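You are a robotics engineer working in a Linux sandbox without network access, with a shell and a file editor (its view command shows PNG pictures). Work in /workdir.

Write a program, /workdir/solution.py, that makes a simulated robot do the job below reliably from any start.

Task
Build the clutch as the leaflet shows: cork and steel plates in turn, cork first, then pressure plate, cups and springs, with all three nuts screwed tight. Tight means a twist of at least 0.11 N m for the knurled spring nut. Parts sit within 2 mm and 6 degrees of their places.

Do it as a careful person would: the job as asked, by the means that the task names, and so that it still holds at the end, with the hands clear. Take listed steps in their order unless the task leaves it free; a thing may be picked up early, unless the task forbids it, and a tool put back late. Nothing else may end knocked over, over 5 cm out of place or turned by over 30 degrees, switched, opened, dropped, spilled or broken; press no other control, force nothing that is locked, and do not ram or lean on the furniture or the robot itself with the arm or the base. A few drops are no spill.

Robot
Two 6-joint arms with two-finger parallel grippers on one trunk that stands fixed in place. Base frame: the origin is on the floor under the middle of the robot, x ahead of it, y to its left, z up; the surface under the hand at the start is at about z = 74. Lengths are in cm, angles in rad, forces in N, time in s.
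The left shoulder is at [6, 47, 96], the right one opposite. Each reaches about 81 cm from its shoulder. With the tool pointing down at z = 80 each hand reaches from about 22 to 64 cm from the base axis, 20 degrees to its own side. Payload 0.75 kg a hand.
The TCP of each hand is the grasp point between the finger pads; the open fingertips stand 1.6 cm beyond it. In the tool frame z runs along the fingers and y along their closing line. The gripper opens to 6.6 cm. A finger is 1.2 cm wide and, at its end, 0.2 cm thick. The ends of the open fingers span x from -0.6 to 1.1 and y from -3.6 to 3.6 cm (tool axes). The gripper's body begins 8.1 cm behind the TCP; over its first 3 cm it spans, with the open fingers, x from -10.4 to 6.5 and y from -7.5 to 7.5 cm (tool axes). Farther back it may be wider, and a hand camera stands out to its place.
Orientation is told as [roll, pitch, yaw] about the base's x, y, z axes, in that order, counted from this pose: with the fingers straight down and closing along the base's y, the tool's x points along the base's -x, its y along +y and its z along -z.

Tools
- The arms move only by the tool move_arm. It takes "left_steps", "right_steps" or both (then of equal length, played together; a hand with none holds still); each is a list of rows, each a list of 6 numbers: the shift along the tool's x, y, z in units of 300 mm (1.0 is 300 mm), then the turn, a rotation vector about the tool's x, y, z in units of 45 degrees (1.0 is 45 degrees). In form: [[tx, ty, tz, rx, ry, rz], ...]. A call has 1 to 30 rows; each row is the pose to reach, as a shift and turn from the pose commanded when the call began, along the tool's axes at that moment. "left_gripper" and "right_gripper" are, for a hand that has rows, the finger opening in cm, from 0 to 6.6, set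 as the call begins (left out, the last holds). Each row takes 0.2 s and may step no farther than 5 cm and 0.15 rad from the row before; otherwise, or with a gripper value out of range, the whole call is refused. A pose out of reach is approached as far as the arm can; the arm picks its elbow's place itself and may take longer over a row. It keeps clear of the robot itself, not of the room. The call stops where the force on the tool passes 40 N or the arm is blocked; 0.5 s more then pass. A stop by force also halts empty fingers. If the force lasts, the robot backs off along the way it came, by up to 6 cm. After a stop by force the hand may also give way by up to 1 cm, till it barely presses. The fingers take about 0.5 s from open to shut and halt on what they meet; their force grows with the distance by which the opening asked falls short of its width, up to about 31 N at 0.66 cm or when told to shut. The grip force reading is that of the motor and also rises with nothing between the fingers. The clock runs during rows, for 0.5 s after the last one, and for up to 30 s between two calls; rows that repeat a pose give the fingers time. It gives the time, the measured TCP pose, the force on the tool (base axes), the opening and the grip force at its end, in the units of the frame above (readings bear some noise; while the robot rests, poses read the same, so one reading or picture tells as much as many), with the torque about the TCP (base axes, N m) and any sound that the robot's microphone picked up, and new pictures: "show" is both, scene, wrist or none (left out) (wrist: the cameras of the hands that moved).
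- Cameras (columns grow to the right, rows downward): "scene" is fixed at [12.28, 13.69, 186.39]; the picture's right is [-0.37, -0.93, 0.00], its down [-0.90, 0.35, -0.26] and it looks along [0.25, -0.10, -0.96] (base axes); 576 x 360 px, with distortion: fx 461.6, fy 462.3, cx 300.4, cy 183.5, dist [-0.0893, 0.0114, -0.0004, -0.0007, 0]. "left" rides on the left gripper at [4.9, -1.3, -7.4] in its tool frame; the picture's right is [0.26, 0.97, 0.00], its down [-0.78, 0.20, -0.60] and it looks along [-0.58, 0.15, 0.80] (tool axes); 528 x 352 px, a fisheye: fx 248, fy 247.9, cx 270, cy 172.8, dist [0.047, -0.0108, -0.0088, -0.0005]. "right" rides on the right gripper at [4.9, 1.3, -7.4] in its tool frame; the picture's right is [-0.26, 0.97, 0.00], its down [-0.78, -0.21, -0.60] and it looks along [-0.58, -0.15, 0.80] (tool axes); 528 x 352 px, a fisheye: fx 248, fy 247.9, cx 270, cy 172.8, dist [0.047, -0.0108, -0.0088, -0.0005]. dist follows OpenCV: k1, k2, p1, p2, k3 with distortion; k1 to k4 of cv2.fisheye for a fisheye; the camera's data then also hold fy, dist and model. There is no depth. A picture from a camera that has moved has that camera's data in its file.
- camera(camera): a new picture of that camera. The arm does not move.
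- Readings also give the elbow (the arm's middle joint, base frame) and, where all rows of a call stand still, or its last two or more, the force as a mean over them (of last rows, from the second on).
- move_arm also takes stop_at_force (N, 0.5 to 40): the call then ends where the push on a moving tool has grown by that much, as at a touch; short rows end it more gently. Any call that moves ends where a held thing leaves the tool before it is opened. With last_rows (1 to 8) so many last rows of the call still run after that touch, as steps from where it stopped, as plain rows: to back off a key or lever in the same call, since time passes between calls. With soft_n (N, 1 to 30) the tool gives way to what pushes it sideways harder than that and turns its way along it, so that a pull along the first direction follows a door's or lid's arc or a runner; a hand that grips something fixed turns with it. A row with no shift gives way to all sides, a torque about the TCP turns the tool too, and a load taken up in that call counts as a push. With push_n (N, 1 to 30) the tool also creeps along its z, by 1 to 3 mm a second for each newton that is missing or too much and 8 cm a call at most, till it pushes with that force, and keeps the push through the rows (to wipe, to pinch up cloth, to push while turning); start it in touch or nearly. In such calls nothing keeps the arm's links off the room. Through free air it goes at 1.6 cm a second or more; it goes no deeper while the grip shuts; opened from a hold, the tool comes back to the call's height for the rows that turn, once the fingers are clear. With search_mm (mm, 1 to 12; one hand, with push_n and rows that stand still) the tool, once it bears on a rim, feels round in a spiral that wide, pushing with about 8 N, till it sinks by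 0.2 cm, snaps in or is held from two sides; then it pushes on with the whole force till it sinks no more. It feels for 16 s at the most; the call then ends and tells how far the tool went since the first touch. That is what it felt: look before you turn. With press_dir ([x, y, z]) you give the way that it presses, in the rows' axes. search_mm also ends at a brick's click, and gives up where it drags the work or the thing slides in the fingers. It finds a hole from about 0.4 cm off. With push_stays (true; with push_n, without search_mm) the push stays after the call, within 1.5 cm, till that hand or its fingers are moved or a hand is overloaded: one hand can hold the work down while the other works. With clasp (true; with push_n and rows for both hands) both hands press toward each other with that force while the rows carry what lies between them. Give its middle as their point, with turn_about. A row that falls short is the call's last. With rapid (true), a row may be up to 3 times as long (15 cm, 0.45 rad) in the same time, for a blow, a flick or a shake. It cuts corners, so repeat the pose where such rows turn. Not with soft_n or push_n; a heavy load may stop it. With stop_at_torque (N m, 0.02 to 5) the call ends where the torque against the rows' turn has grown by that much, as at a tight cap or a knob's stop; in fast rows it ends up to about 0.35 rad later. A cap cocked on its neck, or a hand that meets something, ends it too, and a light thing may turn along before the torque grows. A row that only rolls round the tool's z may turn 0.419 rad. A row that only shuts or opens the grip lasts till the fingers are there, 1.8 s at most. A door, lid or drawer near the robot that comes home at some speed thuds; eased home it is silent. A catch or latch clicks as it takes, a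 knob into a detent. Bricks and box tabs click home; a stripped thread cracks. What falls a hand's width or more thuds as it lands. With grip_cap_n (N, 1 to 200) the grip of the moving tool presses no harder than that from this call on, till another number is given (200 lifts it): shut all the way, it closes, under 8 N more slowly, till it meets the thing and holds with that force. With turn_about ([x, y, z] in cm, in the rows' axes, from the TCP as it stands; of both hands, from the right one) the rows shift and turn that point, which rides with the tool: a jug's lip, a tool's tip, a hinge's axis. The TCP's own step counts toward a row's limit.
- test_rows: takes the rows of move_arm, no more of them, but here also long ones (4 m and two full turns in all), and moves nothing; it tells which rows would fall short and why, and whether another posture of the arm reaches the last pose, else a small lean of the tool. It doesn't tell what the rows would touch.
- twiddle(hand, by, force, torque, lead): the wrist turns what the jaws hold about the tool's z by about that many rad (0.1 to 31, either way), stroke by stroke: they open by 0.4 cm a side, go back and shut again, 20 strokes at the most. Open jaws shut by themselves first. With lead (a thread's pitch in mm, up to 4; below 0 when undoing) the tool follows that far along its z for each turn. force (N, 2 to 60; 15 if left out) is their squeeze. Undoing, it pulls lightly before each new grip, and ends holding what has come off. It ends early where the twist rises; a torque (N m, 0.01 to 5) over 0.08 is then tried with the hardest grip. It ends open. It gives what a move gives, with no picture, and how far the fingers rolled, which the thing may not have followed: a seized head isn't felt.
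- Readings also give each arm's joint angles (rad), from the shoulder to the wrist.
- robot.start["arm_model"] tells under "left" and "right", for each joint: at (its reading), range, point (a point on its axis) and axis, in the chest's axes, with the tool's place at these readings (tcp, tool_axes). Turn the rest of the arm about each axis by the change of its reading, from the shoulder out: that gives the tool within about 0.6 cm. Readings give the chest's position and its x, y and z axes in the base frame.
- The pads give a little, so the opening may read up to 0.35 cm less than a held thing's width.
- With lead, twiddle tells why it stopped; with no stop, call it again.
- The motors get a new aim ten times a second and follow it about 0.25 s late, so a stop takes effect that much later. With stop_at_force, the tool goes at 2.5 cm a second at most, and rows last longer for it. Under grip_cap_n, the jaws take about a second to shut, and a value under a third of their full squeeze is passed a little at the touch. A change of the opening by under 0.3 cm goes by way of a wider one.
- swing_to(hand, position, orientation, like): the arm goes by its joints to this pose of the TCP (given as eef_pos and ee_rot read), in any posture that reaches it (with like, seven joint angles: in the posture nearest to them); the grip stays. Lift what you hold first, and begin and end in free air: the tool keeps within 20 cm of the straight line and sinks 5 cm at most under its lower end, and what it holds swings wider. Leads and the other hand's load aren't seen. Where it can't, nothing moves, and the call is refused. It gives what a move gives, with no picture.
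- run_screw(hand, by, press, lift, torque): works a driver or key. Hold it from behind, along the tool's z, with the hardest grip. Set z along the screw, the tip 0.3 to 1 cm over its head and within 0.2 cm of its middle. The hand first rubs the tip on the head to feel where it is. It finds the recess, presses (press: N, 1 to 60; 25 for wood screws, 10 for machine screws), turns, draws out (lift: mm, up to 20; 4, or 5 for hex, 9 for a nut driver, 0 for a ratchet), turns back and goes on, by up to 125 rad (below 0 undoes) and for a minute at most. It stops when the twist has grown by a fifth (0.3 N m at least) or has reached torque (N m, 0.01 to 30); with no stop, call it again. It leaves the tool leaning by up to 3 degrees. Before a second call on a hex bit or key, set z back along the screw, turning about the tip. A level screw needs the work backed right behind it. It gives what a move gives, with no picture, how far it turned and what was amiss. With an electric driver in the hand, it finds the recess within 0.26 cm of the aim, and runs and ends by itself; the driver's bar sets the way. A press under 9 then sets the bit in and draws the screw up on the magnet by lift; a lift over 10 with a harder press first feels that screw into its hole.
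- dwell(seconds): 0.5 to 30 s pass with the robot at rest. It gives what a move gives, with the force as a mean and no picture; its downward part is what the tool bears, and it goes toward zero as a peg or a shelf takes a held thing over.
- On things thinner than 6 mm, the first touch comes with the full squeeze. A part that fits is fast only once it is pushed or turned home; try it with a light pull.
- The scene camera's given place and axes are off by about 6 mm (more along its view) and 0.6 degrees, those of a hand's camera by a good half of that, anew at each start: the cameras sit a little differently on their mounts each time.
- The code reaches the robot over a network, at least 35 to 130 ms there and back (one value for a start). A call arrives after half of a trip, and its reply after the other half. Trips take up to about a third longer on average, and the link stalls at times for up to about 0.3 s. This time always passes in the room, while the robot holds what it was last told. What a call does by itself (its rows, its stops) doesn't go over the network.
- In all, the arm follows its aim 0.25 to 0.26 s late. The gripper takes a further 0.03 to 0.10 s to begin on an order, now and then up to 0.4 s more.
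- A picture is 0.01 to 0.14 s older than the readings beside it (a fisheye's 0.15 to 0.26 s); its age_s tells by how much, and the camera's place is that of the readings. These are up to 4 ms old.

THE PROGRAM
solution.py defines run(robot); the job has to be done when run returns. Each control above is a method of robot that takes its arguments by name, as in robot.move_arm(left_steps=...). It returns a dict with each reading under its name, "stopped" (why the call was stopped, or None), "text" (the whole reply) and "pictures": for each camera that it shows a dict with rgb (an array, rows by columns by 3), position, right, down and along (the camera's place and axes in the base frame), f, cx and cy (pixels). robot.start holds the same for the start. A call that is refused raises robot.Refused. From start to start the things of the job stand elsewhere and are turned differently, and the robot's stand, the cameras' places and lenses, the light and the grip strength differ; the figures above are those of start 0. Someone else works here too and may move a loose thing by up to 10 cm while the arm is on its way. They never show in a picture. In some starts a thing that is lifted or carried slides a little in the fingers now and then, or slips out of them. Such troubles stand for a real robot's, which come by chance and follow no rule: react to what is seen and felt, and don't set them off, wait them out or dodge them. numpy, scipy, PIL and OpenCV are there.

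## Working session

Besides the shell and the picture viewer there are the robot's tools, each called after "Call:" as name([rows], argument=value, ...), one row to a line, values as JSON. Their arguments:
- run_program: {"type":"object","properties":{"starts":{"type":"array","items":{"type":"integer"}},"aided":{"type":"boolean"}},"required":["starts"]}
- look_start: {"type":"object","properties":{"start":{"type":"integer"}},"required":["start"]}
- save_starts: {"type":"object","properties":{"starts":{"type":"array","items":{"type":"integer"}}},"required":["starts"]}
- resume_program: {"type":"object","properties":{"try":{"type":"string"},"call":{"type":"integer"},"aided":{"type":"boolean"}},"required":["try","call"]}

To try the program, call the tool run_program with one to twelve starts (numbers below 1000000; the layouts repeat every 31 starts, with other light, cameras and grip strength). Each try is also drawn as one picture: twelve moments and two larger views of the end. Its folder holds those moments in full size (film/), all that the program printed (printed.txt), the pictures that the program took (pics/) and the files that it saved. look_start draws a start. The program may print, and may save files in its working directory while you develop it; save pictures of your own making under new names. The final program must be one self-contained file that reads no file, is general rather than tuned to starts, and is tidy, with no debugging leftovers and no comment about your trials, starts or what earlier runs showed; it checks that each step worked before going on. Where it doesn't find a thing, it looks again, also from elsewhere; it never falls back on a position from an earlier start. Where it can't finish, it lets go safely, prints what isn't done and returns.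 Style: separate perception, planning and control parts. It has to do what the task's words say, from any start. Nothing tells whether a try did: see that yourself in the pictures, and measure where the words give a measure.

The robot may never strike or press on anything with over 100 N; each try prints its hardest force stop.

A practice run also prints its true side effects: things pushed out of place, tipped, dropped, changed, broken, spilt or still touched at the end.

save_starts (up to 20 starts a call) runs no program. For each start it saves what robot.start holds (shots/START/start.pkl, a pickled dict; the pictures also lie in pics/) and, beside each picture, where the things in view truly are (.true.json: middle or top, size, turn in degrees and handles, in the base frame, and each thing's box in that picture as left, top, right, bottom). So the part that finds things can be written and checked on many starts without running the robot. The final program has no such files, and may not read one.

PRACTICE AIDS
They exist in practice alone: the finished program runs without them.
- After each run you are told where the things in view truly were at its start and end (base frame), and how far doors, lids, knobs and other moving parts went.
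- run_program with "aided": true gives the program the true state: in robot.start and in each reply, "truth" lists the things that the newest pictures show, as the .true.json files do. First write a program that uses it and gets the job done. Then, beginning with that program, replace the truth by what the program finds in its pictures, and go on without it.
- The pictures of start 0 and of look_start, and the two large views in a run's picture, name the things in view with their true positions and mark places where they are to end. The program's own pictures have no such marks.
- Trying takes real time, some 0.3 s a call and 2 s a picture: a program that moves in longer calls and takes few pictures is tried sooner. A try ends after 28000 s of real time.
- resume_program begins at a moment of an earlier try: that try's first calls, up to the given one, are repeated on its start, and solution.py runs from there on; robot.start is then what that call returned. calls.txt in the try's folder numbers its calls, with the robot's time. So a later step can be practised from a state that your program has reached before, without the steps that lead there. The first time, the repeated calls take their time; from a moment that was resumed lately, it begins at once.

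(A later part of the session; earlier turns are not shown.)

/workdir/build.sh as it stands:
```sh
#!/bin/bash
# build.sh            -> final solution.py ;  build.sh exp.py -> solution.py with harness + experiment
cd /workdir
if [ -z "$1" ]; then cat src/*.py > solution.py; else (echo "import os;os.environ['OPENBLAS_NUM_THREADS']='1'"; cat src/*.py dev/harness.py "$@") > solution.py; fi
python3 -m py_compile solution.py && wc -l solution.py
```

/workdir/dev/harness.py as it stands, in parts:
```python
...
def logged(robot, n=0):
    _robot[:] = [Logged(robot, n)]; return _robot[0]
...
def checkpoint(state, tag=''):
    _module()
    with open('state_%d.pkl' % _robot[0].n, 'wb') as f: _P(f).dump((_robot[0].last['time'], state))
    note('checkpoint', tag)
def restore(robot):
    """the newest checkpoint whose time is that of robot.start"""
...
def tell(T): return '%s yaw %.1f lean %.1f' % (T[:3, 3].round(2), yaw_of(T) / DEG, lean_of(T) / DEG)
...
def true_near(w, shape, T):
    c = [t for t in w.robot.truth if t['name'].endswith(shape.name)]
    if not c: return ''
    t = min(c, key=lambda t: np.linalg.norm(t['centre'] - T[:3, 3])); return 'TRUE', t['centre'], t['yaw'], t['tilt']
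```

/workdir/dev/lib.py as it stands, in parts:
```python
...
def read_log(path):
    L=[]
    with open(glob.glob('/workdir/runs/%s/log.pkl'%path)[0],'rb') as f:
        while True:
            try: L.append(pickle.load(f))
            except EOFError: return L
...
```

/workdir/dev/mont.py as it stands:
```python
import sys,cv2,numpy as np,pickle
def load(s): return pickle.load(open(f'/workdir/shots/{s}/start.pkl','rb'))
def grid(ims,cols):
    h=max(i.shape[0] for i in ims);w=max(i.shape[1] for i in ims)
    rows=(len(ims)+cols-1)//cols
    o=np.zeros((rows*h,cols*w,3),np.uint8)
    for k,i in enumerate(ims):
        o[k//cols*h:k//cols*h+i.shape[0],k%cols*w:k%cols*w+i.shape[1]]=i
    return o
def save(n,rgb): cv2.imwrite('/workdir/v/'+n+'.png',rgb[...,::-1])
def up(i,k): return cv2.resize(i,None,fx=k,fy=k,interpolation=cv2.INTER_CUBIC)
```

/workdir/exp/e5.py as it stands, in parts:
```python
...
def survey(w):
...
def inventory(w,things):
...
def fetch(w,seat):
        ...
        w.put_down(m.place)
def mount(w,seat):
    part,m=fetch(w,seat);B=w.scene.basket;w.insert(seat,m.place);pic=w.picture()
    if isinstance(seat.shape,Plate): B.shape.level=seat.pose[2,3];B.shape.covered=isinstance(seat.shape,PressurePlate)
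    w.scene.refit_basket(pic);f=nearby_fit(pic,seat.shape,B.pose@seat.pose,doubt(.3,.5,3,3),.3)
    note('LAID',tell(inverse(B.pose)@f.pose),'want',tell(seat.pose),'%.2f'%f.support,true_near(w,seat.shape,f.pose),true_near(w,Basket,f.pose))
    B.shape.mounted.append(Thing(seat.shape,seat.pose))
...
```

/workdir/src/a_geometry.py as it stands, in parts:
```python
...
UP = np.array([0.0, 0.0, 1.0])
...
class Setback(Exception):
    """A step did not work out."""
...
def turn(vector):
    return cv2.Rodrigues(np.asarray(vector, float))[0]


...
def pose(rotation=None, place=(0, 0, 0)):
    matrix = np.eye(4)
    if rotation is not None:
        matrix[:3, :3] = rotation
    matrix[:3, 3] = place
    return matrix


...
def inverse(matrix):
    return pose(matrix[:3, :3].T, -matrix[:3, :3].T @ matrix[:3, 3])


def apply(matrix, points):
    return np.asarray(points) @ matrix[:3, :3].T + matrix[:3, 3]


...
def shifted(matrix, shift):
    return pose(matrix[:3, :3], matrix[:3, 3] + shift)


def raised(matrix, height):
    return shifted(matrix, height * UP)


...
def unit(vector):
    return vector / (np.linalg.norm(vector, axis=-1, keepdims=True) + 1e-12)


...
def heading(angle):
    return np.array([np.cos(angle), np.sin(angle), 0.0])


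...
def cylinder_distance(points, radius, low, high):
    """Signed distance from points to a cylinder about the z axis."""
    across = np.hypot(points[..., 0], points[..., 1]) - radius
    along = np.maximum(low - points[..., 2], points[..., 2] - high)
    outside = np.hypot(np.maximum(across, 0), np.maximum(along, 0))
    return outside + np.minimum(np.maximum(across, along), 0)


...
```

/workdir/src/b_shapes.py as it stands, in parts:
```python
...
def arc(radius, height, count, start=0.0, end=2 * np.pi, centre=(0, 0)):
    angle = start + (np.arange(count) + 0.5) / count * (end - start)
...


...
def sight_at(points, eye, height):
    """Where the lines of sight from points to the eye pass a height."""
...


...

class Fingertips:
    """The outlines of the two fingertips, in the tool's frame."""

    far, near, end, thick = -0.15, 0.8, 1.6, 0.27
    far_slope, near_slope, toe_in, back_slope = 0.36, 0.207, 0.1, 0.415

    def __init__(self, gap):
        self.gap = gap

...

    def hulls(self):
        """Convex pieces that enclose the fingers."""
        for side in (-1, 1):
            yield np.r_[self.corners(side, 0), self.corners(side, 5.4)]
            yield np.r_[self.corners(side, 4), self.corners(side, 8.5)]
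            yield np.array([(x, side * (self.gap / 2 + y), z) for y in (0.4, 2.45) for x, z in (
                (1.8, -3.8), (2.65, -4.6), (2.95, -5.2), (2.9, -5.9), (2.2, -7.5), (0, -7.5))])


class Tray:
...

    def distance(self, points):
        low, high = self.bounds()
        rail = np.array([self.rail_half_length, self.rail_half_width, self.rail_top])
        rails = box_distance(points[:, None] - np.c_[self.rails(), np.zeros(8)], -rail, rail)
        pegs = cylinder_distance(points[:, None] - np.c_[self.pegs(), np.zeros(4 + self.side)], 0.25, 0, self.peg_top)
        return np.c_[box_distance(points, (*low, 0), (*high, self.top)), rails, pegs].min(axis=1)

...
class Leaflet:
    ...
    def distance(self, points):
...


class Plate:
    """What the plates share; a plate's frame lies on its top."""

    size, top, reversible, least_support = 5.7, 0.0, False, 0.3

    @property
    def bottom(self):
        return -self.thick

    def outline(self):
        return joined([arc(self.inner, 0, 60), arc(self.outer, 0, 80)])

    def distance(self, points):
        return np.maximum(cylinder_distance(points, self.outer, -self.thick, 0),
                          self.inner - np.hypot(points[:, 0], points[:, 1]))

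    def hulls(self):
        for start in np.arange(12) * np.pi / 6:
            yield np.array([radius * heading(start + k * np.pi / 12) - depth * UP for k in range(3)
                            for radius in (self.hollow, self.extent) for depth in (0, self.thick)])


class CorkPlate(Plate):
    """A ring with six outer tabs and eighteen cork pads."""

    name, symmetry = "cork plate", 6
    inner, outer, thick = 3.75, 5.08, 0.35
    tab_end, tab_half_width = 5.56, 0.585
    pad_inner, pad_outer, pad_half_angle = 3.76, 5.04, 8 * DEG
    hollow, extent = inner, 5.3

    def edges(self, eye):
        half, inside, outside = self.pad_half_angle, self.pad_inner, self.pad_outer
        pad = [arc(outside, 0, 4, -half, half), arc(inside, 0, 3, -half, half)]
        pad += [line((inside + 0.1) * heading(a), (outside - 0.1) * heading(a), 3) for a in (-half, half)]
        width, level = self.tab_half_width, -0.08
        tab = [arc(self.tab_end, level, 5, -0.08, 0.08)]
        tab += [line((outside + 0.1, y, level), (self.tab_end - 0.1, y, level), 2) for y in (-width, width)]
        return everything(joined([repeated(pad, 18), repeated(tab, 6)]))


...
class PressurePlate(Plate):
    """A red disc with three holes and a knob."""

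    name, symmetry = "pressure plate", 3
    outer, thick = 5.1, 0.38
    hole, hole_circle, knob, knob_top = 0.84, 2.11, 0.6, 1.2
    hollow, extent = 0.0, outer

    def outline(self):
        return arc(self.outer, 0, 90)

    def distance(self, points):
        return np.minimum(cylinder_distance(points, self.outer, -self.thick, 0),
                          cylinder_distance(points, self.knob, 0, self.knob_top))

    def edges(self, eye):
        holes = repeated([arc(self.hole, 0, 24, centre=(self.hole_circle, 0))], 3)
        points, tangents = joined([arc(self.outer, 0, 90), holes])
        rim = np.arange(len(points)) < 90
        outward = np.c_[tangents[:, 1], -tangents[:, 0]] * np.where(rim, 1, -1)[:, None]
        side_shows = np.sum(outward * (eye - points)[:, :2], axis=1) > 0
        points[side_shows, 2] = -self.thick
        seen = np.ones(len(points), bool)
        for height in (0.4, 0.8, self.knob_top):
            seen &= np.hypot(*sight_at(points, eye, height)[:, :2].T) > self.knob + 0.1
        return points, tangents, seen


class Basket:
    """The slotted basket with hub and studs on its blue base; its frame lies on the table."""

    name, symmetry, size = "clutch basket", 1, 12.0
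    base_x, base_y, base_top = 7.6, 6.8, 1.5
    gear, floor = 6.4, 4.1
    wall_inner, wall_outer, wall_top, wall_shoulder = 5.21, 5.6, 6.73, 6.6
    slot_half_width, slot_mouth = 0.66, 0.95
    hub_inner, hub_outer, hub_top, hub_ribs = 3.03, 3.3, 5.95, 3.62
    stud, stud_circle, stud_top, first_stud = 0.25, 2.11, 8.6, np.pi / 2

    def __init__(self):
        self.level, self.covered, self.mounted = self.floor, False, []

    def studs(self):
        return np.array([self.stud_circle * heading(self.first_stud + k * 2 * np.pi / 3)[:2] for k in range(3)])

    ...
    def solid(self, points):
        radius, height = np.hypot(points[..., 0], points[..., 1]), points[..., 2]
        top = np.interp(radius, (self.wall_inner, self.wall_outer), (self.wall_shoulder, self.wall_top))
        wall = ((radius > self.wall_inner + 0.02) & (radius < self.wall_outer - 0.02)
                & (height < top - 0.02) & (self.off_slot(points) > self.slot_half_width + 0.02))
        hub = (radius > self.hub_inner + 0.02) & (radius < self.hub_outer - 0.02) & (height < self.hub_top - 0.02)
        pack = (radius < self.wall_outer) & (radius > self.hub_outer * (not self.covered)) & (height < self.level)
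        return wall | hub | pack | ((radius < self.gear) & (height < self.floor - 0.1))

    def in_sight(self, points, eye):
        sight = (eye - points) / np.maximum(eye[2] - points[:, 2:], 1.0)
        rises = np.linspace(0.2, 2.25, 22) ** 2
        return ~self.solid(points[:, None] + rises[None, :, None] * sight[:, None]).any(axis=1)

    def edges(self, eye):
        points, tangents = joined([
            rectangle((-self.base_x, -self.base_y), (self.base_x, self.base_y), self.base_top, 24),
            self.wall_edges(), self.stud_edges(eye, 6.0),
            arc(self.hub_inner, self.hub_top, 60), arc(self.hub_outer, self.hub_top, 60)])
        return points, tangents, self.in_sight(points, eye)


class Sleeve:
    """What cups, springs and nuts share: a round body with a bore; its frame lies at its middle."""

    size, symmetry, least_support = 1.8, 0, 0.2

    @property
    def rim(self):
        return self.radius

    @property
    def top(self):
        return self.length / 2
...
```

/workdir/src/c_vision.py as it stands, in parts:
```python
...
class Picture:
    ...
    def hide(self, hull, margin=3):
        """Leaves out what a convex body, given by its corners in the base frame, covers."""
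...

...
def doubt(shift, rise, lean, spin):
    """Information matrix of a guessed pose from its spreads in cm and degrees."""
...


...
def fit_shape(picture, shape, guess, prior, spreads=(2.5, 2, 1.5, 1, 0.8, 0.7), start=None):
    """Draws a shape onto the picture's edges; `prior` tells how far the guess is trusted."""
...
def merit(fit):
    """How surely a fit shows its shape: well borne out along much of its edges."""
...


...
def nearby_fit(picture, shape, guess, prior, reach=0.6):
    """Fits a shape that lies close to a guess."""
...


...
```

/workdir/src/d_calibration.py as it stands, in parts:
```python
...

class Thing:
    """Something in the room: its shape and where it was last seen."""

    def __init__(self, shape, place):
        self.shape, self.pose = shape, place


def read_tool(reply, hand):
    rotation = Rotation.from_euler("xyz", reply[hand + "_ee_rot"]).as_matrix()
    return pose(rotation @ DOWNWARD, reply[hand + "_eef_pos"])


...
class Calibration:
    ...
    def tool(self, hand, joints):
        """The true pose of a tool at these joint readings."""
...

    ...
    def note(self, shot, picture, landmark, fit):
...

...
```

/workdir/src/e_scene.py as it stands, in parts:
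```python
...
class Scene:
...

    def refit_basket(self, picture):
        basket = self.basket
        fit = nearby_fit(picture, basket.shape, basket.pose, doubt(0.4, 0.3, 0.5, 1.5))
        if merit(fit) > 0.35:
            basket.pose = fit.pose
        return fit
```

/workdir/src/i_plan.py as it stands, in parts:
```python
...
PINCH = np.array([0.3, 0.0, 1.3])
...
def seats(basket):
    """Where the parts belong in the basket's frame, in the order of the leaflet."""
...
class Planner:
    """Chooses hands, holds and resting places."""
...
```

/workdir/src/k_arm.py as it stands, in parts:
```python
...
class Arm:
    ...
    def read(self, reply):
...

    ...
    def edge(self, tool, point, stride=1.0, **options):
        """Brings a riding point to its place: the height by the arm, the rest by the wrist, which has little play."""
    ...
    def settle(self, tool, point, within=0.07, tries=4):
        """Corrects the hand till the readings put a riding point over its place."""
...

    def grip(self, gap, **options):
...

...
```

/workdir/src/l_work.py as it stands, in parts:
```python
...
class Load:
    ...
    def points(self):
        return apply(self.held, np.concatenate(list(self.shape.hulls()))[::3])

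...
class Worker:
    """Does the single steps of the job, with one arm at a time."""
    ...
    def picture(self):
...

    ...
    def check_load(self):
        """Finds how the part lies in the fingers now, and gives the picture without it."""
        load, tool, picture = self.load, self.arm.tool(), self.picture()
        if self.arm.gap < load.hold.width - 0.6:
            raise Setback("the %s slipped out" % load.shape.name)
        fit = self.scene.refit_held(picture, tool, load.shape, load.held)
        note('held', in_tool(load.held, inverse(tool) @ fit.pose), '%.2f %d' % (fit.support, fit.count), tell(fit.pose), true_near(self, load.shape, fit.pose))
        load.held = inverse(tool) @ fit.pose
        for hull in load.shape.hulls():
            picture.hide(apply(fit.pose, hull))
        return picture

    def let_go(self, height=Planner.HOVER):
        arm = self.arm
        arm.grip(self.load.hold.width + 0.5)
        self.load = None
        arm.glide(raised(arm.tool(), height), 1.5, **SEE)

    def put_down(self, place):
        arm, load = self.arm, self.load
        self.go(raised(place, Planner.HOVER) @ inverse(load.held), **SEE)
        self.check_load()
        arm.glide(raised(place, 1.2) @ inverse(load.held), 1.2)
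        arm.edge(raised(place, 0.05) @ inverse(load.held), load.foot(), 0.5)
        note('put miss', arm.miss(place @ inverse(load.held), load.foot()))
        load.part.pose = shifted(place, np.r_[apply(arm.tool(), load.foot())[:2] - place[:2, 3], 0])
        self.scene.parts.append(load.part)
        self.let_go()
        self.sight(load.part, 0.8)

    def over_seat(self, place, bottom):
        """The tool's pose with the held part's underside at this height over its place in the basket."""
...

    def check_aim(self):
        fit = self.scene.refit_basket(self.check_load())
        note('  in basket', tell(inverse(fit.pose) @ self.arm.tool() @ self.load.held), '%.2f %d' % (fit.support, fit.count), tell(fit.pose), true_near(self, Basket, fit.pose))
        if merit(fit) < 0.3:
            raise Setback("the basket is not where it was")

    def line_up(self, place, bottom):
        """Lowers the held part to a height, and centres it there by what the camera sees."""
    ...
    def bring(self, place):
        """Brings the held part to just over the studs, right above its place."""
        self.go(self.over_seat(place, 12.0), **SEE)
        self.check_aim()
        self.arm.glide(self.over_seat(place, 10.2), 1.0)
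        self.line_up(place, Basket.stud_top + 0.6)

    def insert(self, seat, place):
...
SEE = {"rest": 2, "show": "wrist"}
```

Call:
run_program(starts=[11,24,26], aided=true)

```text
start 11: the program crashed; ended at 233 s after 108 calls; force stops 0; side effects: none; picture: runs/013_start11/film.png
truly, at the start (base frame, cm): clutch basket middle [46.8, 19.3, 78.3], turned -89.0 degrees; cork plate middle [38.1, 42.2, 76.5], turned -83.0 degrees; steel plate middle [36.5, -7.6, 76.4], turned -99.0 degrees; cork plate middle [51.7, 41.8, 76.5], turned -71.0 degrees; steel plate middle [37.6, -21.4, 76.4], turned -81.0 degrees; cork plate middle [38.5, 56.0, 76.5], turned -98.0 degrees; steel plate middle [51.2, -20.3, 76.4], turned -105.0 degrees; cork plate middle [52.1, 55.6, 76.5], turned -77.0 degrees; pressure plate middle [36.1, -8.2, 77.3], turned -129.0 degrees; spring cup middle [57.9, 31.2, 76.4], turned -151.0 degrees; clutch spring middle [28.6, 31.2, 75.5], turned -101.0 degrees; spring cup middle [35.0, 12.4, 75.0], turned 104.0 degrees; clutch spring middle [58.5, 16.6, 75.5], turned -128.0 degrees; spring cup middle [62.1, 43.9, 75.0], turned 12.0 degrees; clutch spring middle [31.5, 17.5, 75.5], turned -71.0 degrees; knurled spring nut middle [29.2, 24.5, 74.8], turned 99.0 degrees
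truly, at the end (base frame, cm): clutch basket middle [46.8, 19.3, 78.3], turned -89.0 degrees; cork plate middle [46.7, 19.3, 78.8], turned -149.0 degrees; steel plate middle [46.7, 19.3, 78.5], turned 31.0 degrees; cork plate middle [46.7, 19.2, 78.3], turned 151.0 degrees; steel plate middle [37.6, -21.4, 76.4], turned -81.0 degrees; cork plate middle [38.5, 56.0, 76.5], turned -98.0 degrees; steel plate middle [39.9, -9.5, 76.4], turned 170.0 degrees; cork plate middle [52.1, 55.6, 76.5], turned -77.0 degrees; pressure plate middle [50.0, -6.6, 77.1], turned -85.0 degrees; spring cup middle [57.9, 31.2, 76.4], turned -151.0 degrees; clutch spring middle [28.6, 31.2, 75.5], turned -101.0 degrees; spring cup middle [35.0, 12.4, 75.0], turned 104.0 degrees; clutch spring middle [58.5, 16.6, 75.5], turned -128.0 degrees; spring cup middle [62.1, 43.9, 75.0], turned 12.0 degrees; clutch spring middle [31.5, 17.5, 75.5], turned -71.0 degrees; knurled spring nut middle [29.2, 24.5, 74.8], turned 99.0 degrees
Traceback (most recent call last):
  File "solution.py", line 1762, in run
    mount(w,seat);checkpoint(w,seat.shape.name)
    ~~~~~^^^^^^^^
  File "solution.py", line 1753, in mount
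    part,m=fetch(w,seat);B=w.scene.basket;w.insert(seat,m.place);pic=w.picture()
           ~~~~~^^^^^^^^
  File "solution.py", line 1751, in fetch
    w.put_down(m.place)
    ~~~~~~~~~~^^^^^^^^^
  File "solution.py", line 1583, in put_down
    self.go(raised(place, Planner.HOVER) @ inverse(load.held), **SEE)
    ~~~~~~~^^^^^^^^^^^^^^^^^^^^^^^^^^^^^^^^^^^^^^^^^^^^^^^^^^^^^^^^^^
  File "solution.py", line 1516, in go
    arm.travel(self.space.route(arm.hand, arm.joints, arm.joints_for(tool), np.concatenate(points)), **options)
    ~~~~~~~~~~^^^^^^^^^^^^^^^^^^^^^^^^^^^^^^^^^^^^^^^^^^^^^^^^^^^^^^^^^^^^^^^^^^^^^^^^^^^^^^^^^^^^^^^^^^^^^^^^^
  File "solution.py", line 1437, in travel
    self.follow(np.array([np.interp(marks, progress, column) for column in fine.T]).T, **options)
    ~~~~~~~~~~~^^^^^^^^^^^^^^^^^^^^^^^^^^^^^^^^^^^^^^^^^^^^^^^^^^^^^^^^^^^^^^^^^^^^^^^^^^^^^^^^^^
  File "solution.py", line 1412, in follow
    raise Setback(self.reply["stopped"])
<run_path>.Setback: stopped in row 18 (right hand): the held thing left the tool; the commanded pose is now the measured one

start 24: the program crashed; ended at 457 s after 239 calls; force stops 0; side effects: cl press is still touched; picture: runs/013_start24/film.png
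truly, at the start (base frame, cm): clutch basket middle [50.7, 17.8, 78.3], turned -89.0 degrees; cork plate middle [34.8, 45.4, 76.5], turned -88.0 degrees; steel plate middle [36.7, -4.7, 76.4], turned -104.0 degrees; cork plate middle [48.3, 43.8, 76.5], turned -76.0 degrees; steel plate middle [36.7, -18.5, 76.4], turned -85.0 degrees; cork plate middle [36.5, 59.1, 76.5], turned -103.0 degrees; steel plate middle [50.3, -18.5, 76.4], turned -110.0 degrees; cork plate middle [50.0, 57.5, 76.5], turned -82.0 degrees; pressure plate middle [35.0, -13.3, 77.3], turned -177.0 degrees; spring cup middle [61.4, 45.9, 75.0], turned 43.0 degrees; clutch spring middle [36.6, 15.9, 75.5], turned 135.0 degrees; spring cup middle [43.2, 32.7, 76.4], turned -123.0 degrees; clutch spring middle [38.6, 34.3, 76.9], turned 152.0 degrees; spring cup middle [28.4, 19.0, 75.0], turned 3.0 degrees; clutch spring middle [59.4, -4.5, 75.5], turned -122.0 degrees; knurled spring nut middle [61.4, -8.2, 74.8], turned -27.0 degrees
truly, at the end (base frame, cm): clutch basket middle [50.7, 17.8, 78.3], turned -89.0 degrees; cork plate middle [50.7, 17.8, 78.8], turned -149.0 degrees; cork plate middle [50.8, 17.8, 78.3], turned 151.0 degrees; cork plate middle [50.7, 17.8, 79.8], turned 31.0 degrees; cork plate middle [50.7, 17.8, 79.3], turned -149.0 degrees; pressure plate middle [50.8, 17.9, 81.8], turned 150.0 degrees; spring cup middle [61.4, 45.9, 75.0], turned 43.0 degrees; clutch spring middle [36.6, 15.9, 75.5], turned 135.0 degrees; spring cup middle [28.4, 19.0, 75.0], turned 3.0 degrees; clutch spring middle [59.4, -4.5, 75.5], turned -122.0 degrees; knurled spring nut middle [61.4, -8.2, 74.8], turned -27.0 degrees; knurled spring nut middle [46.8, -27.6, 74.8], turned -88.0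 degrees; knurled spring nut middle [40.0, 9.9, 74.7], turned 1.0 degrees; clutch leaflet middle [72.6, 18.6, 87.3], turned -90.0 degrees; folded blue t-shirt middle [45.9, -58.4, 76.9], turned -89.0 degrees; clutch fittings board middle [43.5, -8.5, 75.1], turned -90.0 degrees
Traceback (most recent call last):
  File "solution.py", line 1762, in run
    mount(w,seat);checkpoint(w,seat.shape.name)
    ~~~~~^^^^^^^^
  File "solution.py", line 1753, in mount
    part,m=fetch(w,seat);B=w.scene.basket;w.insert(seat,m.place);pic=w.picture()
                                          ~~~~~~~~^^^^^^^^^^^^^^
  File "solution.py", line 1624, in insert
    self.line_up(place, Basket.wall_top + 0.45)
    ~~~~~~~~~~~~^^^^^^^^^^^^^^^^^^^^^^^^^^^^^^^
  File "solution.py", line 1610, in line_up
    self.check_aim()
    ~~~~~~~~~~~~~~^^
  File "solution.py", line 1602, in check_aim
    raise Setback("the basket is not where it was")
<run_path>.Setback: the basket is not where it was

start 26: the program crashed; ended at 462 s after 238 calls; force stops 0; side effects: cl press is still touched; picture: runs/013_start26/film.png
truly, at the start (base frame, cm): clutch basket middle [45.9, 20.2, 78.3], turned -90.0 degrees; cork plate middle [34.7, 42.6, 76.5], turned -82.0 degrees; steel plate middle [37.8, -4.0, 76.4], turned -104.0 degrees; cork plate middle [48.3, 42.5, 76.5], turned -70.0 degrees; steel plate middle [37.7, -17.8, 76.4], turned -86.0 degrees; cork plate middle [34.9, 56.4, 76.5], turned -97.0 degrees; steel plate middle [51.3, -17.9, 76.4], turned -110.0 degrees; cork plate middle [48.5, 56.3, 76.5], turned -76.0 degrees; pressure plate middle [40.1, -17.3, 77.3], turned -126.0 degrees; spring cup middle [27.3, 23.2, 75.0], turned 30.0 degrees; spring cup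 middle [35.9, 25.2, 75.0], turned 96.0 degrees; clutch spring middle [56.1, 18.2, 75.5], turned 66.0 degrees; spring cup middle [56.4, 14.7, 75.0], turned -3.0 degrees; knurled spring nut middle [26.7, 10.6, 74.8], turned 116.0 degrees; knurled spring nut middle [60.8, -5.9, 74.8], turned 129.0 degrees; knurled spring nut middle [27.4, 0.1, 74.8], turned 116.0 degrees
truly, at the end (base frame, cm): clutch basket middle [45.9, 20.2, 78.3], turned -90.0 degrees; cork plate middle [45.9, 20.2, 78.8], turned -150.0 degrees; cork plate middle [45.9, 20.2, 78.3], turned 150.0 degrees; steel plate middle [45.9, 20.2, 79.5], turned -150.0 degrees; cork plate middle [45.9, 20.2, 79.8], turned -150.0 degrees; cork plate middle [45.9, 20.2, 79.3], turned -150.0 degrees; pressure plate middle [46.0, 19.9, 86.9], turned 30.0 degrees; spring cup middle [27.3, 23.2, 75.0], turned 30.0 degrees; spring cup middle [35.9, 25.2, 75.0], turned 96.0 degrees; clutch spring middle [56.1, 18.2, 75.5], turned 66.0 degrees; spring cup middle [56.4, 14.7, 75.0], turned -3.0 degrees; clutch spring middle [50.2, 7.7, 76.9], turned 115.0 degrees; knurled spring nut middle [26.7, 10.6, 74.8], turned 116.0 degrees; knurled spring nut middle [60.8, -5.9, 74.8], turned 129.0 degrees; knurled spring nut middle [27.4, 0.1, 74.8], turned 116.0 degrees; clutch leaflet middle [70.8, 29.5, 87.3], turned -89.0 degrees
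Traceback (most recent call last):
  File "solution.py", line 1762, in run
    mount(w,seat);checkpoint(w,seat.shape.name)
    ~~~~~^^^^^^^^
  File "solution.py", line 1753, in mount
    part,m=fetch(w,seat);B=w.scene.basket;w.insert(seat,m.place);pic=w.picture()
                                          ~~~~~~~~^^^^^^^^^^^^^^
  File "solution.py", line 1623, in insert
    self.bring(place)
    ~~~~~~~~~~^^^^^^^
  File "solution.py", line 1617, in bring
    self.check_aim()
    ~~~~~~~~~~~~~~^^
  File "solution.py", line 1602, in check_aim
    raise Setback("the basket is not where it was")
<run_path>.Setback: the basket is not where it was
```

```bash
cd /workdir/runs; cat 013_*/printed.txt | grep -v "^ \|Trace"; for s in 24 26; do grep -E "SETB|LAID|insert|STOP" 013_start$s/notes.txt | cut -c1-200;  tail -9 013_start$s/notes.txt | cut -c1-200; grep checkp 013_start$s/notes.txt | tail -1; done
cd ../dev; python3 - <<'E'
from lib import *
ims=[]
for run in ('013_start24','013_start26'):
    L=read_log(run);P=[r['pictures']['left']['rgb'] for n,k,r in L if 'left' in r.get('pictures',{})]
    ims+=P[-3:] if '24' in run else P[-1:]
save('a',grid(ims,2))
E
```

```text
<run_path>.Setback: stopped in row 18 (right hand): the held thing left the tool; the commanded pose is now the measured one
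<run_path>.Setback: the basket is not where it was
<run_path>.Setback: the basket is not where it was
[38] insert miss [ 0.01 -0.01 -0.05 -0.  ] [-1.   1.9  5.4] drop 2.4980586171649035
[40] LAID [-0.02 -0.03  4.47] yaw -0.2 lean 0.3 want [0.   0.   4.45] yaw 0.0 lean 0.0 0.56 ('TRUE', [50.8, 17.8, 78.3], 151.0, 0) ('TRUE', [50.7, 17.8, 78.3], -89.0, 0)
[75] insert miss [ 0.01 -0.05  0.15  0.  ] [ 2.6 -0.2 -2.1] drop 2.3656287724385656
[77] LAID [-0.04  0.05  5.75] yaw 30.3 lean 7.0 want [0.   0.   4.65] yaw 30.0 lean 0.0 0.56 ('TRUE', [50.8, 17.8, 79.5], 31.0, 12) ('TRUE', [50.7, 17.8, 78.3], -89.0, 0)
[99] insert miss [ 0.04 -0.01 -0.02  0.01] [ 1.2 -1.5  0.3] drop 1.8654765079207012
[101] LAID [-0.   -0.05  4.9 ] yaw -0.4 lean 0.1 want [0. 0. 5.] yaw 0.0 lean 0.0 0.70 ('TRUE', [50.7, 17.8, 78.8], -149.0, 0) ('TRUE', [50.7, 17.8, 78.3], -89.0, 0)
[138] insert miss [-0.03 -0.13  0.01  0.  ] [ 0.2 -0.9  2.9] drop 1.6225730433878578
[140] LAID [-0.07 -0.03  5.79] yaw 30.2 lean 7.2 want [0.  0.  5.2] yaw 30.0 lean 0.0 0.72 ('TRUE', [50.8, 17.8, 79.7], -89.0, 8) ('TRUE', [50.7, 17.8, 78.3], -89.0, 0)
[157] insert miss [ 0.07 -0.1   0.15  0.  ] [-1.1  0.6  3.5] drop 1.280393241188901
[159] LAID [-0.08  0.02  6.05] yaw -0.4 lean 7.1 want [0.   0.   5.55] yaw 0.0 lean 0.0 0.73 ('TRUE', [50.7, 17.8, 79.9], -149.0, 8) ('TRUE', [50.7, 17.8, 78.3], -89.0, 0)
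[192] insert miss [-0.04 -0.01  0.07 -0.  ] [ 0.9 -0.1  2.4] drop 0.9984408544889662
[194] LAID [-0.01  0.07  5.97] yaw 30.1 lean 3.9 want [0.   0.   5.75] yaw 30.0 lean 0.0 0.73 ('TRUE', [50.8, 17.8, 79.9], -149.0, 4) ('TRUE', [50.7, 17.8, 78.3], -89.0, 0)
[219] insert miss [ 0.1  -0.01 -0.15  0.  ] [-1.4  1.8  1. ] drop 0.8248186139547293
[221] LAID [ 0.   -0.1   5.94] yaw -0.0 lean 0.5 want [0.  0.  6.1] yaw 0.0 lean 0.0 0.62 ('TRUE', [50.7, 17.8, 79.8], 31.0, 0) ('TRUE', [50.7, 17.8, 78.3], -89.0, 0)
[232] gap 1.19 of 1.2 [-0.09 -0.08 -0.04 -0.01]
[233] held [-0.01  0.03 -0.01 -0.27 -0.19 -0.39] 0.75 112 [50.31 -4.12 80.7 ] yaw -120.1 lean 0.6 ('TRUE', [50.1, -4.4, 81.0], 149.0, 1)
[234] held [ 0.01  0.   -0.   -0.03  0.16 -0.07] 0.68 112 [50.64 17.85 86.86] yaw -118.4 lean 0.5 ('TRUE', [50.8, 17.5, 87.2], 151.0, 1)
[234]   in basket [ 0.26  0.05 12.81] yaw -29.7 lean 0.7 0.57 49 [50.56 18.16 74.05] yaw -88.7 lean 0.2 ('TRUE', [50.7, 17.8, 78.3], -89.0, 0)
[237] held [-0.   -0.01  0.01 -0.16 -0.23  0.12] 0.69 112 [50.6  18.14 83.41] yaw -118.7 lean 0.5 ('TRUE', [50.8, 17.8, 83.7], 150.0, 0)
[237]   in basket [-0.03 -0.03  9.31] yaw -30.0 lean 0.6 0.68 64 [50.63 18.16 74.1 ] yaw -88.7 lean 0.3 ('TRUE', [50.7, 17.8, 78.3], -89.0, 0)
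[237] lined [ 0.03 -0.03  0.27  0.  ]
[239] held [ 0.   -0.   -0.02  0.11  0.08 -0.01] 0.65 112 [50.6  18.3  81.48] yaw -119.0 lean 0.8 ('TRUE', [50.8, 17.9, 81.8], 150.0, 1)
[239]   in basket [-0.28 -0.49  7.63] yaw -33.0 lean 0.7 0.40 71 [51.1  18.14 73.85] yaw -85.9 lean 0.7 ('TRUE', [50.7, 17.8, 78.3], -89.0, 0)
[221] checkpoint cork plate
[43] insert miss [-0.04 -0.06 -0.11 -0.  ] [-0.2  0.5 -0.2] drop 2.673598764078846
[45] LAID [ 0.04 -0.11  4.5 ] yaw 0.5 lean 0.4 want [0.   0.   4.45] yaw 0.0 lean 0.0 0.53 ('TRUE', [45.9, 20.2, 78.3], 151.0, 0) ('TRUE', [45.9, 20.2, 78.3], -90.0, 0)
[84] insert miss [-0.   -0.04  0.07 -0.  ] [ 0.6 -1.2  0.8] drop 2.2067688300129222
[86] LAID [0.01 0.04 5.61] yaw 30.0 lean 6.9 want [0.   0.   4.65] yaw 30.0 lean 0.0 0.59 ('TRUE', [45.9, 20.2, 79.5], 30.0, 11) ('TRUE', [45.9, 20.2, 78.3], -90.0, 0)
[103] insert miss [ 0.01  0.07 -0.09 -0.  ] [-0.9 -0.4  5.4] drop 1.8429215972870434
[105] LAID [-0.   -0.11  4.99] yaw 0.2 lean 0.6 want [0. 0. 5.] yaw 0.0 lean 0.0 0.57 ('TRUE', [45.9, 20.2, 78.8], -150.0, 0) ('TRUE', [45.9, 20.2, 78.3], -90.0, 0)
[145] insert miss [-0.07  0.1   0.    0.  ] [0.2 0.8 2. ] drop 1.452739623249803
[147] LAID [0.01 0.04 5.85] yaw 30.1 lean 4.2 want [0.  0.  5.2] yaw 30.0 lean 0.0 0.61 ('TRUE', [45.9, 20.2, 79.7], 90.0, 8) ('TRUE', [45.9, 20.2, 78.3], -90.0, 0)
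[166] insert miss [-0.   -0.08  0.26  0.01] [ 0.4 -0.4  2.6] drop 1.3158181944126808
[168] LAID [-0.05  0.02  6.06] yaw -0.4 lean 7.7 want [0.   0.   5.55] yaw 0.0 lean 0.0 0.67 ('TRUE', [45.9, 20.2, 79.9], -150.0, 8) ('TRUE', [45.9, 20.2, 78.3], -90.0, 0)
[202] insert miss [-0.07  0.04  0.09 -0.  ] [ 0.9 -0.4  1.5] drop 1.139286883312618
[204] LAID [-0.06  0.02  5.96] yaw 29.6 lean 3.7 want [0.   0.   5.75] yaw 30.0 lean 0.0 0.62 ('TRUE', [46.0, 20.3, 79.9], -150.0, 4) ('TRUE', [45.9, 20.2, 78.3], -90.0, 0)
[223] insert miss [0.01 0.01 0.02 0.  ] [ 0.3  0.  10. ] drop 0.7245665055753454
[225] LAID [ 0.   -0.03  5.92] yaw 0.5 lean 0.6 want [0.  0.  6.1] yaw 0.0 lean 0.0 0.60 ('TRUE', [45.9, 20.2, 79.8], -150.0, 0) ('TRUE', [45.9, 20.2, 78.3], -90.0, 0)
[227] sight pressure plate [51.74 -3.55 76.55] yaw 0.5 lean 0.1 0.81 159 [ 0.08  0.02 -0.04] ('TRUE', [51.4, -4.1, 77.1], -90.0, 0)
[227] MOVE pressure plate 2.16 left 29.999999999999996 True [0.   0.   6.48] yaw 90.0 lean 0.0 cpu 0.5
[229] sight pressure plate [51.8  -3.64 76.79] yaw 0.5 lean 0.3 0.74 135 [ 0.06 -0.09  0.24] ('TRUE', [51.4, -4.1, 77.1], -90.0, 0)
[230] sight pressure plate [51.83 -3.63 76.81] yaw 0.5 lean 0.2 0.70 129 [0.03 0.01 0.03] ('TRUE', [51.4, -4.1, 77.1], -90.0, 0)
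[234] pick miss [-0.1   0.07  0.17 -0.  ]
[236] gap 1.16 of 1.2 [-0.08 -0.07  0.1   0.  ]
[237] held [ 0.06  0.03 -0.05  0.07 -0.27  0.21] 0.72 99 [51.8  -3.39 80.77] yaw -119.5 lean 0.6 ('TRUE', [51.4, -3.9, 81.1], -90.0, 1)
[238] held [ 0.02  0.   -0.01  0.15  0.23 -0.14] 0.72 100 [45.99 20.45 86.52] yaw 0.7 lean 1.5 ('TRUE', [46.0, 19.9, 86.9], 30.0, 1)
[238]   in basket [ 0.52  0.09 12.35] yaw 90.0 lean 1.2 0.49 16 [45.82 20.92 74.17] yaw -89.3 lean 0.4 ('TRUE', [45.9, 20.2, 78.3], -90.0, 0)
[225] checkpoint cork plate
```

View /workdir/v/a.png

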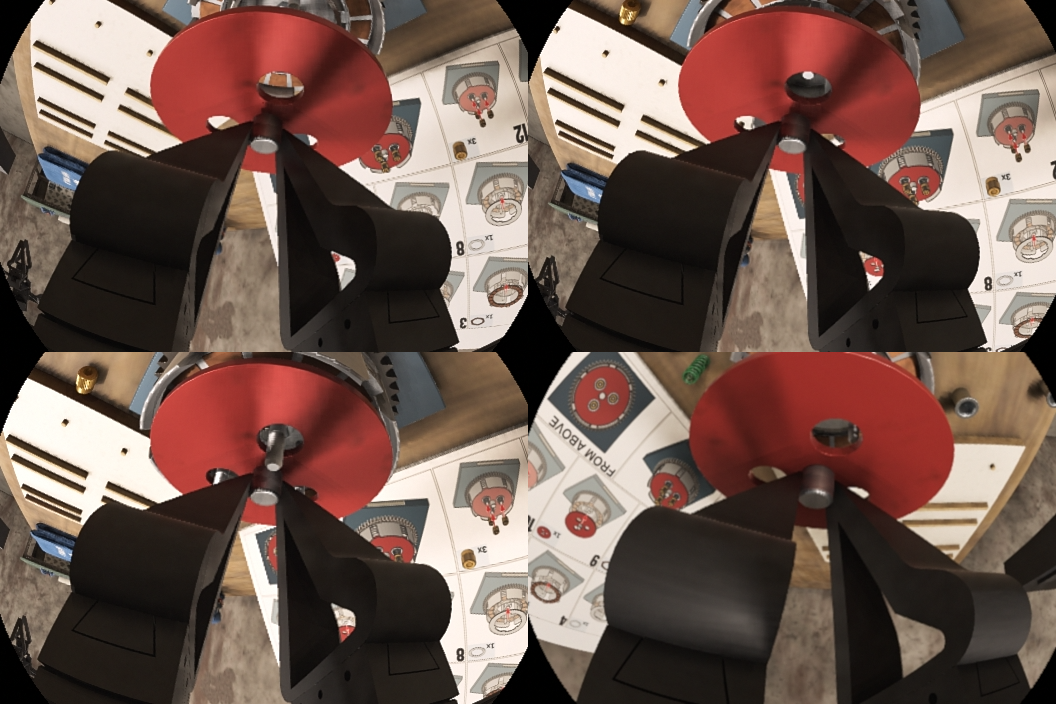

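```bash
cd /workdir/dev; python3 - <<'E'
from lib import *
ims=[]
for run,ns in (('013_start24',(77,140)),('013_start26',(86,147))):
    L=read_log(run)
    for n in ns:
        k=max(j for j in range(n) if 'left' in L[j][2].get('pictures',{}))
        for j in (k,n): ims.append(up(L[j][2]['pictures']['left']['rgb'][:200,150:450],2))
save('a',grid([ims[k] for k in (0,1,2,3,5,7)],2))
E
```

```text
(no output)
```

View /workdir/v/a.png

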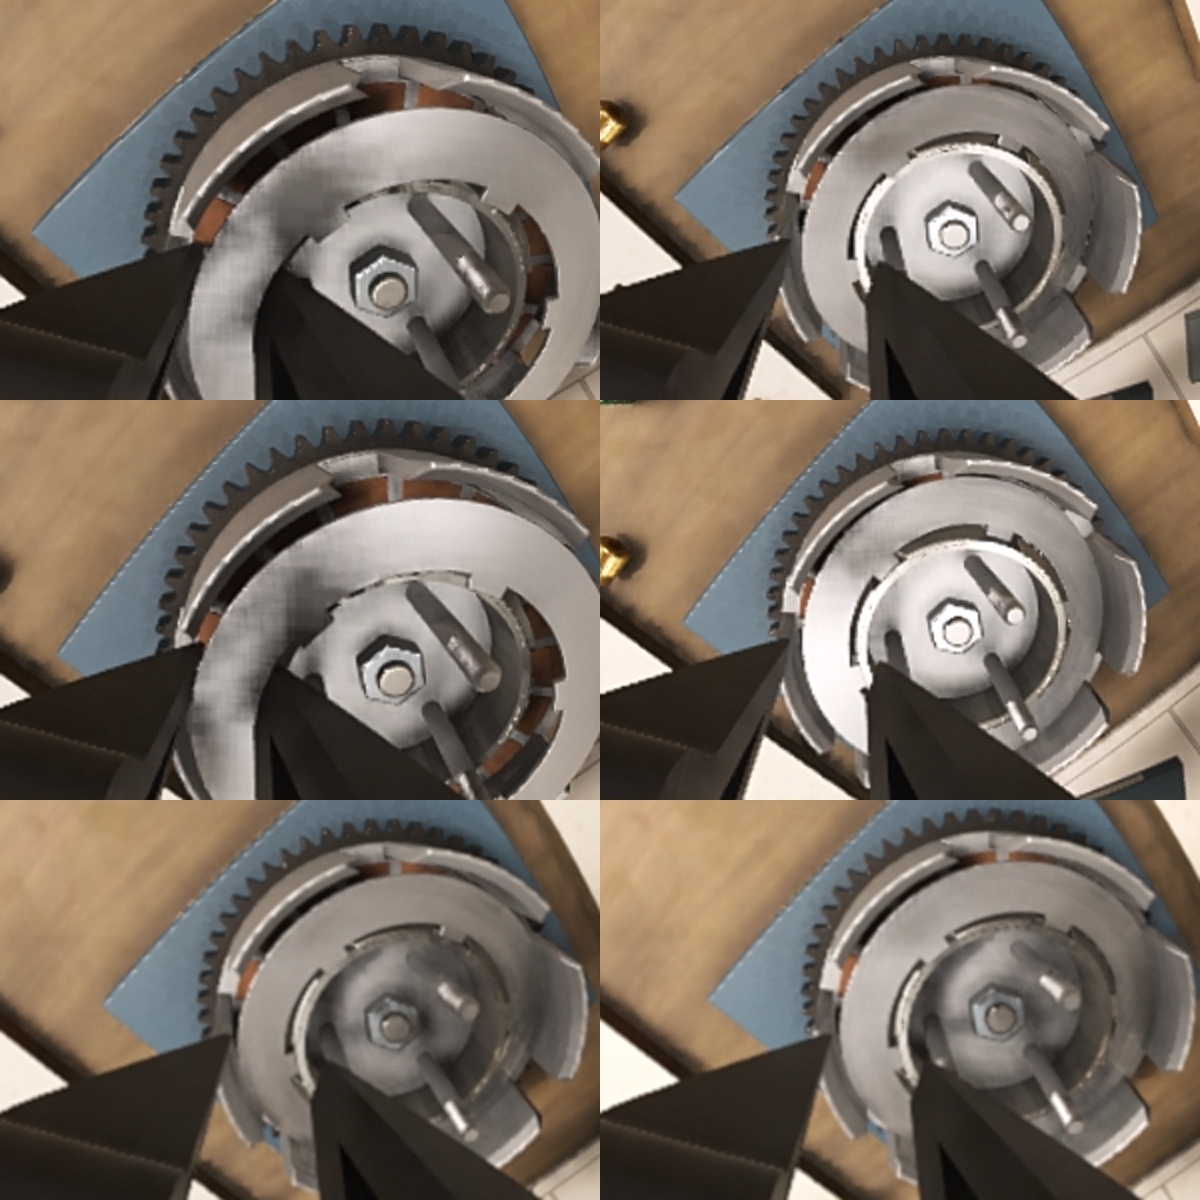

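```bash
cd /workdir; python3 - <<'E'
import re
p='src/b_shapes.py';s=open(p).read()
def cut(s,a,b):
    i=s.index(a);j=s.index(b,i);return s[:i]+s[j:]
s=cut(s,"\n    def hulls(self):\n        for start in np.arange(12)","\n\nclass CorkPlate")
s=cut(s,"    def hulls(self):\n        yield np.r_[arc(self.rim","    def distance(self, points):\n        return cylinder_distance(points, self.rim")
s=re.sub(r"    hollow, extent = .*\n","",s)
s=s.replace("inner, outer, thick = 3.75, 5.08, 0.35","inner, outer, thick = 3.75, 5.08, 0.3").replace("gear, floor = 6.4, 4.1","gear, floor = 6.4, 4.12")
s=s.replace('''class Plate:
    """What''','''class Part:
    """What the loose parts share: they are round and reach from `bottom` to `top` along their z."""

    def hides(self, points, eye):
        """Whether the part lies between each point and the eye."""
        hidden = np.zeros(len(points), bool)
        for height in np.linspace(self.bottom, self.top, 2 + int((self.top - self.bottom) / 0.5)):
            between = (height - points[:, 2]) * np.sign(eye[2] - height) > 0.08
            hidden |= between & (self.distance(sight_at(points, eye, height)) < 0.08)
        return hidden

    def extent(self):
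        """Points round the part's widest."""
        return np.concatenate([arc(self.size - 0.3, height, 12)[0] for height in (self.bottom, self.top)])


class Plate(Part):
    """What''')
s=s.replace("class Sleeve:","class Sleeve(Part):").replace("size, symmetry, least_support = 1.8,","size, symmetry, least_support = 1.5,")
s=s.replace('''        return np.minimum(cylinder_distance(points, self.outer, -self.thick, 0),
                          cylinder_distance(points, self.knob, 0, self.knob_top))
''','''        off_holes = np.linalg.norm(points[:, None, :2] - self.holes()[:, :2], axis=2).min(axis=1)
        return np.minimum(np.maximum(cylinder_distance(points, self.outer, -self.thick, 0), self.hole - off_holes),
                          cylinder_distance(points, self.knob, 0, self.top))
''')
s=s.replace('''    hole, hole_circle, knob, knob_top = 0.84, 2.11, 0.6, 1.2
''','''    hole, hole_circle, knob, top = 0.84, 2.11, 0.6, 1.2

    def holes(self):
        return np.array([self.hole_circle * heading(k * 2 * np.pi / 3) for k in range(3)])
''').replace("(0.4, 0.8, self.knob_top)","(0.4, 0.8, self.top)")
s=s.replace('''    def in_sight(self, points, eye):
        sight = (eye - points) / np.maximum(eye[2] - points[:, 2:], 1.0)
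        rises = np.linspace(0.2, 2.25, 22) ** 2
        return ~self.solid(points[:, None] + rises[None, :, None] * sight[:, None]).any(axis=1)
''','''    def hides(self, points, eye):
        sight = (eye - points) / np.maximum(eye[2] - points[:, 2:], 1.0)
        rises = np.linspace(0.2, 2.45, 22) ** 2
        hidden = self.solid(points[:, None] + rises[None, :, None] * sight[:, None]).any(axis=1)
        return hidden | screened(self.mounted[-(1 + 9 * self.covered):], np.eye(4), points, eye)
''')
s=s.replace("return points, tangents, self.in_sight(points, eye)","return points, tangents, ~self.hides(points, eye)")
s=s.replace("self.level, self.covered, self.mounted = self.floor, False, []","self.mounted = []")
s=s.replace('''    def studs(self):
        return np.array([self.stud_circle''','''    @property
    def level(self):
        """The height of the plates put in so far."""
        return max([self.floor] + [part.pose[2, 3] for part in self.mounted if isinstance(part.shape, Plate)])

    def studs(self):
        return np.array([self.stud_circle''')
s=s.replace("""        pack = (radius < self.wall_outer) & (radius > self.hub_outer * (not self.covered)) & (height < self.level)
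""","""        pack = (radius < self.wall_inner) & (height < self.level - 0.1)
""")
s=s.replace("screened(self.mounted[-(1 + 9 * self.covered):], np.eye(4), points, eye)","screened(self.mounted[7:], np.eye(4), points, eye)")
s=s.replace('''class Fingertips:''','''def screened(screens, place, points, eye):
    """Whether any of some things hides each point of a shape that stands at a place."""
    hidden = np.zeros(len(points), bool)
    for screen in screens:
        local = inverse(screen.pose) @ place
        hidden |= screen.shape.hides(apply(local, points), apply(local, eye))
    return hidden


class Thing:
    """Something in the room: its shape and where it was last seen."""

    def __init__(self, shape, place):
        self.shape, self.pose = shape, place


class Screened:
    """A shape near a place, less the edges that other things hide from one camera."""

    def __init__(self, shape, place, screens, camera):
        eye = apply(inverse(place), camera[:3, 3])
        self.shape, self.open = shape, ~screened(screens, place, shape.edges(eye)[0], eye)

    def edges(self, eye):
        points, tangents, seen = self.shape.edges(eye)
        return points, tangents, seen & self.open


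class Fingertips:''')
open(p,'w').write(s)
p='src/d_calibration.py';s=open(p).read()
s=cut(s,"class Thing:","def read_tool");open(p,'w').write(s)

p='src/e_scene.py';s=open(p).read()
i=s.index("    def refit_basket")
s=s[:i]+'''    def refit_basket(self, picture, screens=(), settled=False):
        """Fits the basket anew; `settled` tells that it was just seen from about here."""
        basket = self.basket
        shape = Screened(basket.shape, basket.pose, screens, picture.camera)
        if settled:
            fit = fit_shape(picture, shape, basket.pose, doubt(0.08, 0.08, 0.3, 0.4), (1.5, 1, 0.8, 0.7))
        else:
            fit = nearby_fit(picture, shape, basket.pose, doubt(0.3, 0.2, 0.5, 1))
        if merit(fit) > 0.35:
            basket.pose = fit.pose
        return fit

    def seat_fit(self, picture, seat):
        """Finds a part at or over its seat, level or tipped; the pose is in the basket's frame."""
        shape, frame = seat.shape, self.basket.pose
        if isinstance(shape, Plate):
            hang = max(Basket.hub_top + shape.thick - seat.pose[2, 3], 0.35)
            guesses = [seat.pose, raised(seat.pose, hang)] + [
                shifted(pose(turn(hang / 7.8 * heading(k * np.pi / 3))) @ pose(seat.pose[:3, :3]), seat.pose[:3, 3] + 0.63 * hang * UP)
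                for k in range(6)]
            prior = doubt(0.2, 0.2, 2, 3)
        else:
            guesses = [raised(seat.pose, rise) for rise in np.arange(0, 4.1, 0.4)]
            prior = doubt(0.1, 0.3, 2, 1)
        fits = [fit_shape(picture, Screened(shape, frame @ guess, [self.basket], picture.camera), frame @ guess, prior,
                          (2, 1.2, 0.8, 0.7)) for guess in guesses]
        note('  seat fits', np.array([merit(fit) for fit in fits]))
        fit = max(fits, key=merit)
        return fit._replace(pose=inverse(frame) @ fit.pose)


'''
open(p,'w').write(s)

p='src/l_work.py';s=open(p).read()
s=s.replace("return apply(self.held, np.concatenate(list(self.shape.hulls()))[::3])","return apply(self.held, self.shape.extent())")
s=s.replace('''        for hull in load.shape.hulls():
            picture.hide(apply(fit.pose, hull))
''','''        load.part.pose = fit.pose
''').replace('''now, and gives the picture without it."""''','''now, and gives the picture."""''')
s=s.replace('''    def check_aim(self):
        fit = self.scene.refit_basket(self.check_load())''','''    def check_aim(self, settled):
        fit = self.scene.refit_basket(self.check_load(), [self.load.part], settled)''')
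s=s.replace('''        if merit(fit) < 0.3:
            raise Setback("the basket is not where it was")

    def line_up(self, place, bottom):''','''        return merit(fit) > 0.35

    def line_up(self, place, bottom, settled):''')
s=s.replace('''        self.check_aim()
        arm.settle(''','''        if not self.check_aim(settled):
            raise Setback("the basket is not where it was")
        arm.settle(''')
s=s.replace("        self.check_aim()\n        self.arm.glide","        self.check_aim(False)\n        self.arm.glide")
s=s.replace("Basket.stud_top + 0.6)","Basket.stud_top + 0.6, False)").replace("Basket.wall_top + 0.45)","Basket.wall_top + 0.45, True)")
s=s.replace('''    def let_go(self, height=Planner.HOVER):
        arm = self.arm
        arm.grip(self.load.hold.width + 0.5)
        self.load = None
''','''    def let_go(self, sweep=0.0, height=Planner.HOVER):
        """Opens the fingers and lifts them away, after sweeping them away from the part's middle."""
        arm, outward = self.arm, unit(self.arm.tool()[:3, :3] @ ((PINCH - self.load.held[:3, 3]) * (0, 1, 0)))
        arm.grip(self.load.hold.width + 0.5)
        self.load = None
        if sweep:
            arm.edge(shifted(arm.tool(), sweep * outward), PINCH, rest=1)
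''')
s=s.replace('''        self.let_go()


SEE''','''        self.let_go(0.4 * isinstance(seat.shape, SteelPlate))


SEE''')
open(p,'w').write(s)
p='exp/e5.py';s=open(p).read()
i=s.index("def mount(")
s=s[:i]+'''def laid(w,seat):
    B=w.scene.basket;pic=w.picture()
    w.scene.refit_basket(pic,[Thing(seat.shape,B.pose@seat.pose)]);f=w.scene.seat_fit(pic,seat)
    note('LAID',tell(f.pose),'want',tell(seat.pose),'%.2f %d'%(f.support,f.count),true_near(w,seat.shape,B.pose@f.pose),true_near(w,Basket,B.pose))
    B.shape.mounted.append(Thing(seat.shape,seat.pose))
def mount(w,seat):
    part,m=fetch(w,seat);w.insert(seat,m.place);laid(w,seat)
def run(robot):
    if robot.start['time']>1: w=restore(robot)
    else: w=Worker(logged(robot));inventory(w,survey(w));checkpoint(w,'survey')
    B=w.scene.basket.shape;B.mounted=[Thing(s.shape,s.pose) for s in seats(B)[:len(B.mounted)]]
    for seat in seats(Basket())[len(B.mounted):14]:
        mount(w,seat);checkpoint(w,seat.shape.name)
'''
open(p,'w').write(s)
E
./build.sh exp/e5.py
```

```text
1825 solution.py
```

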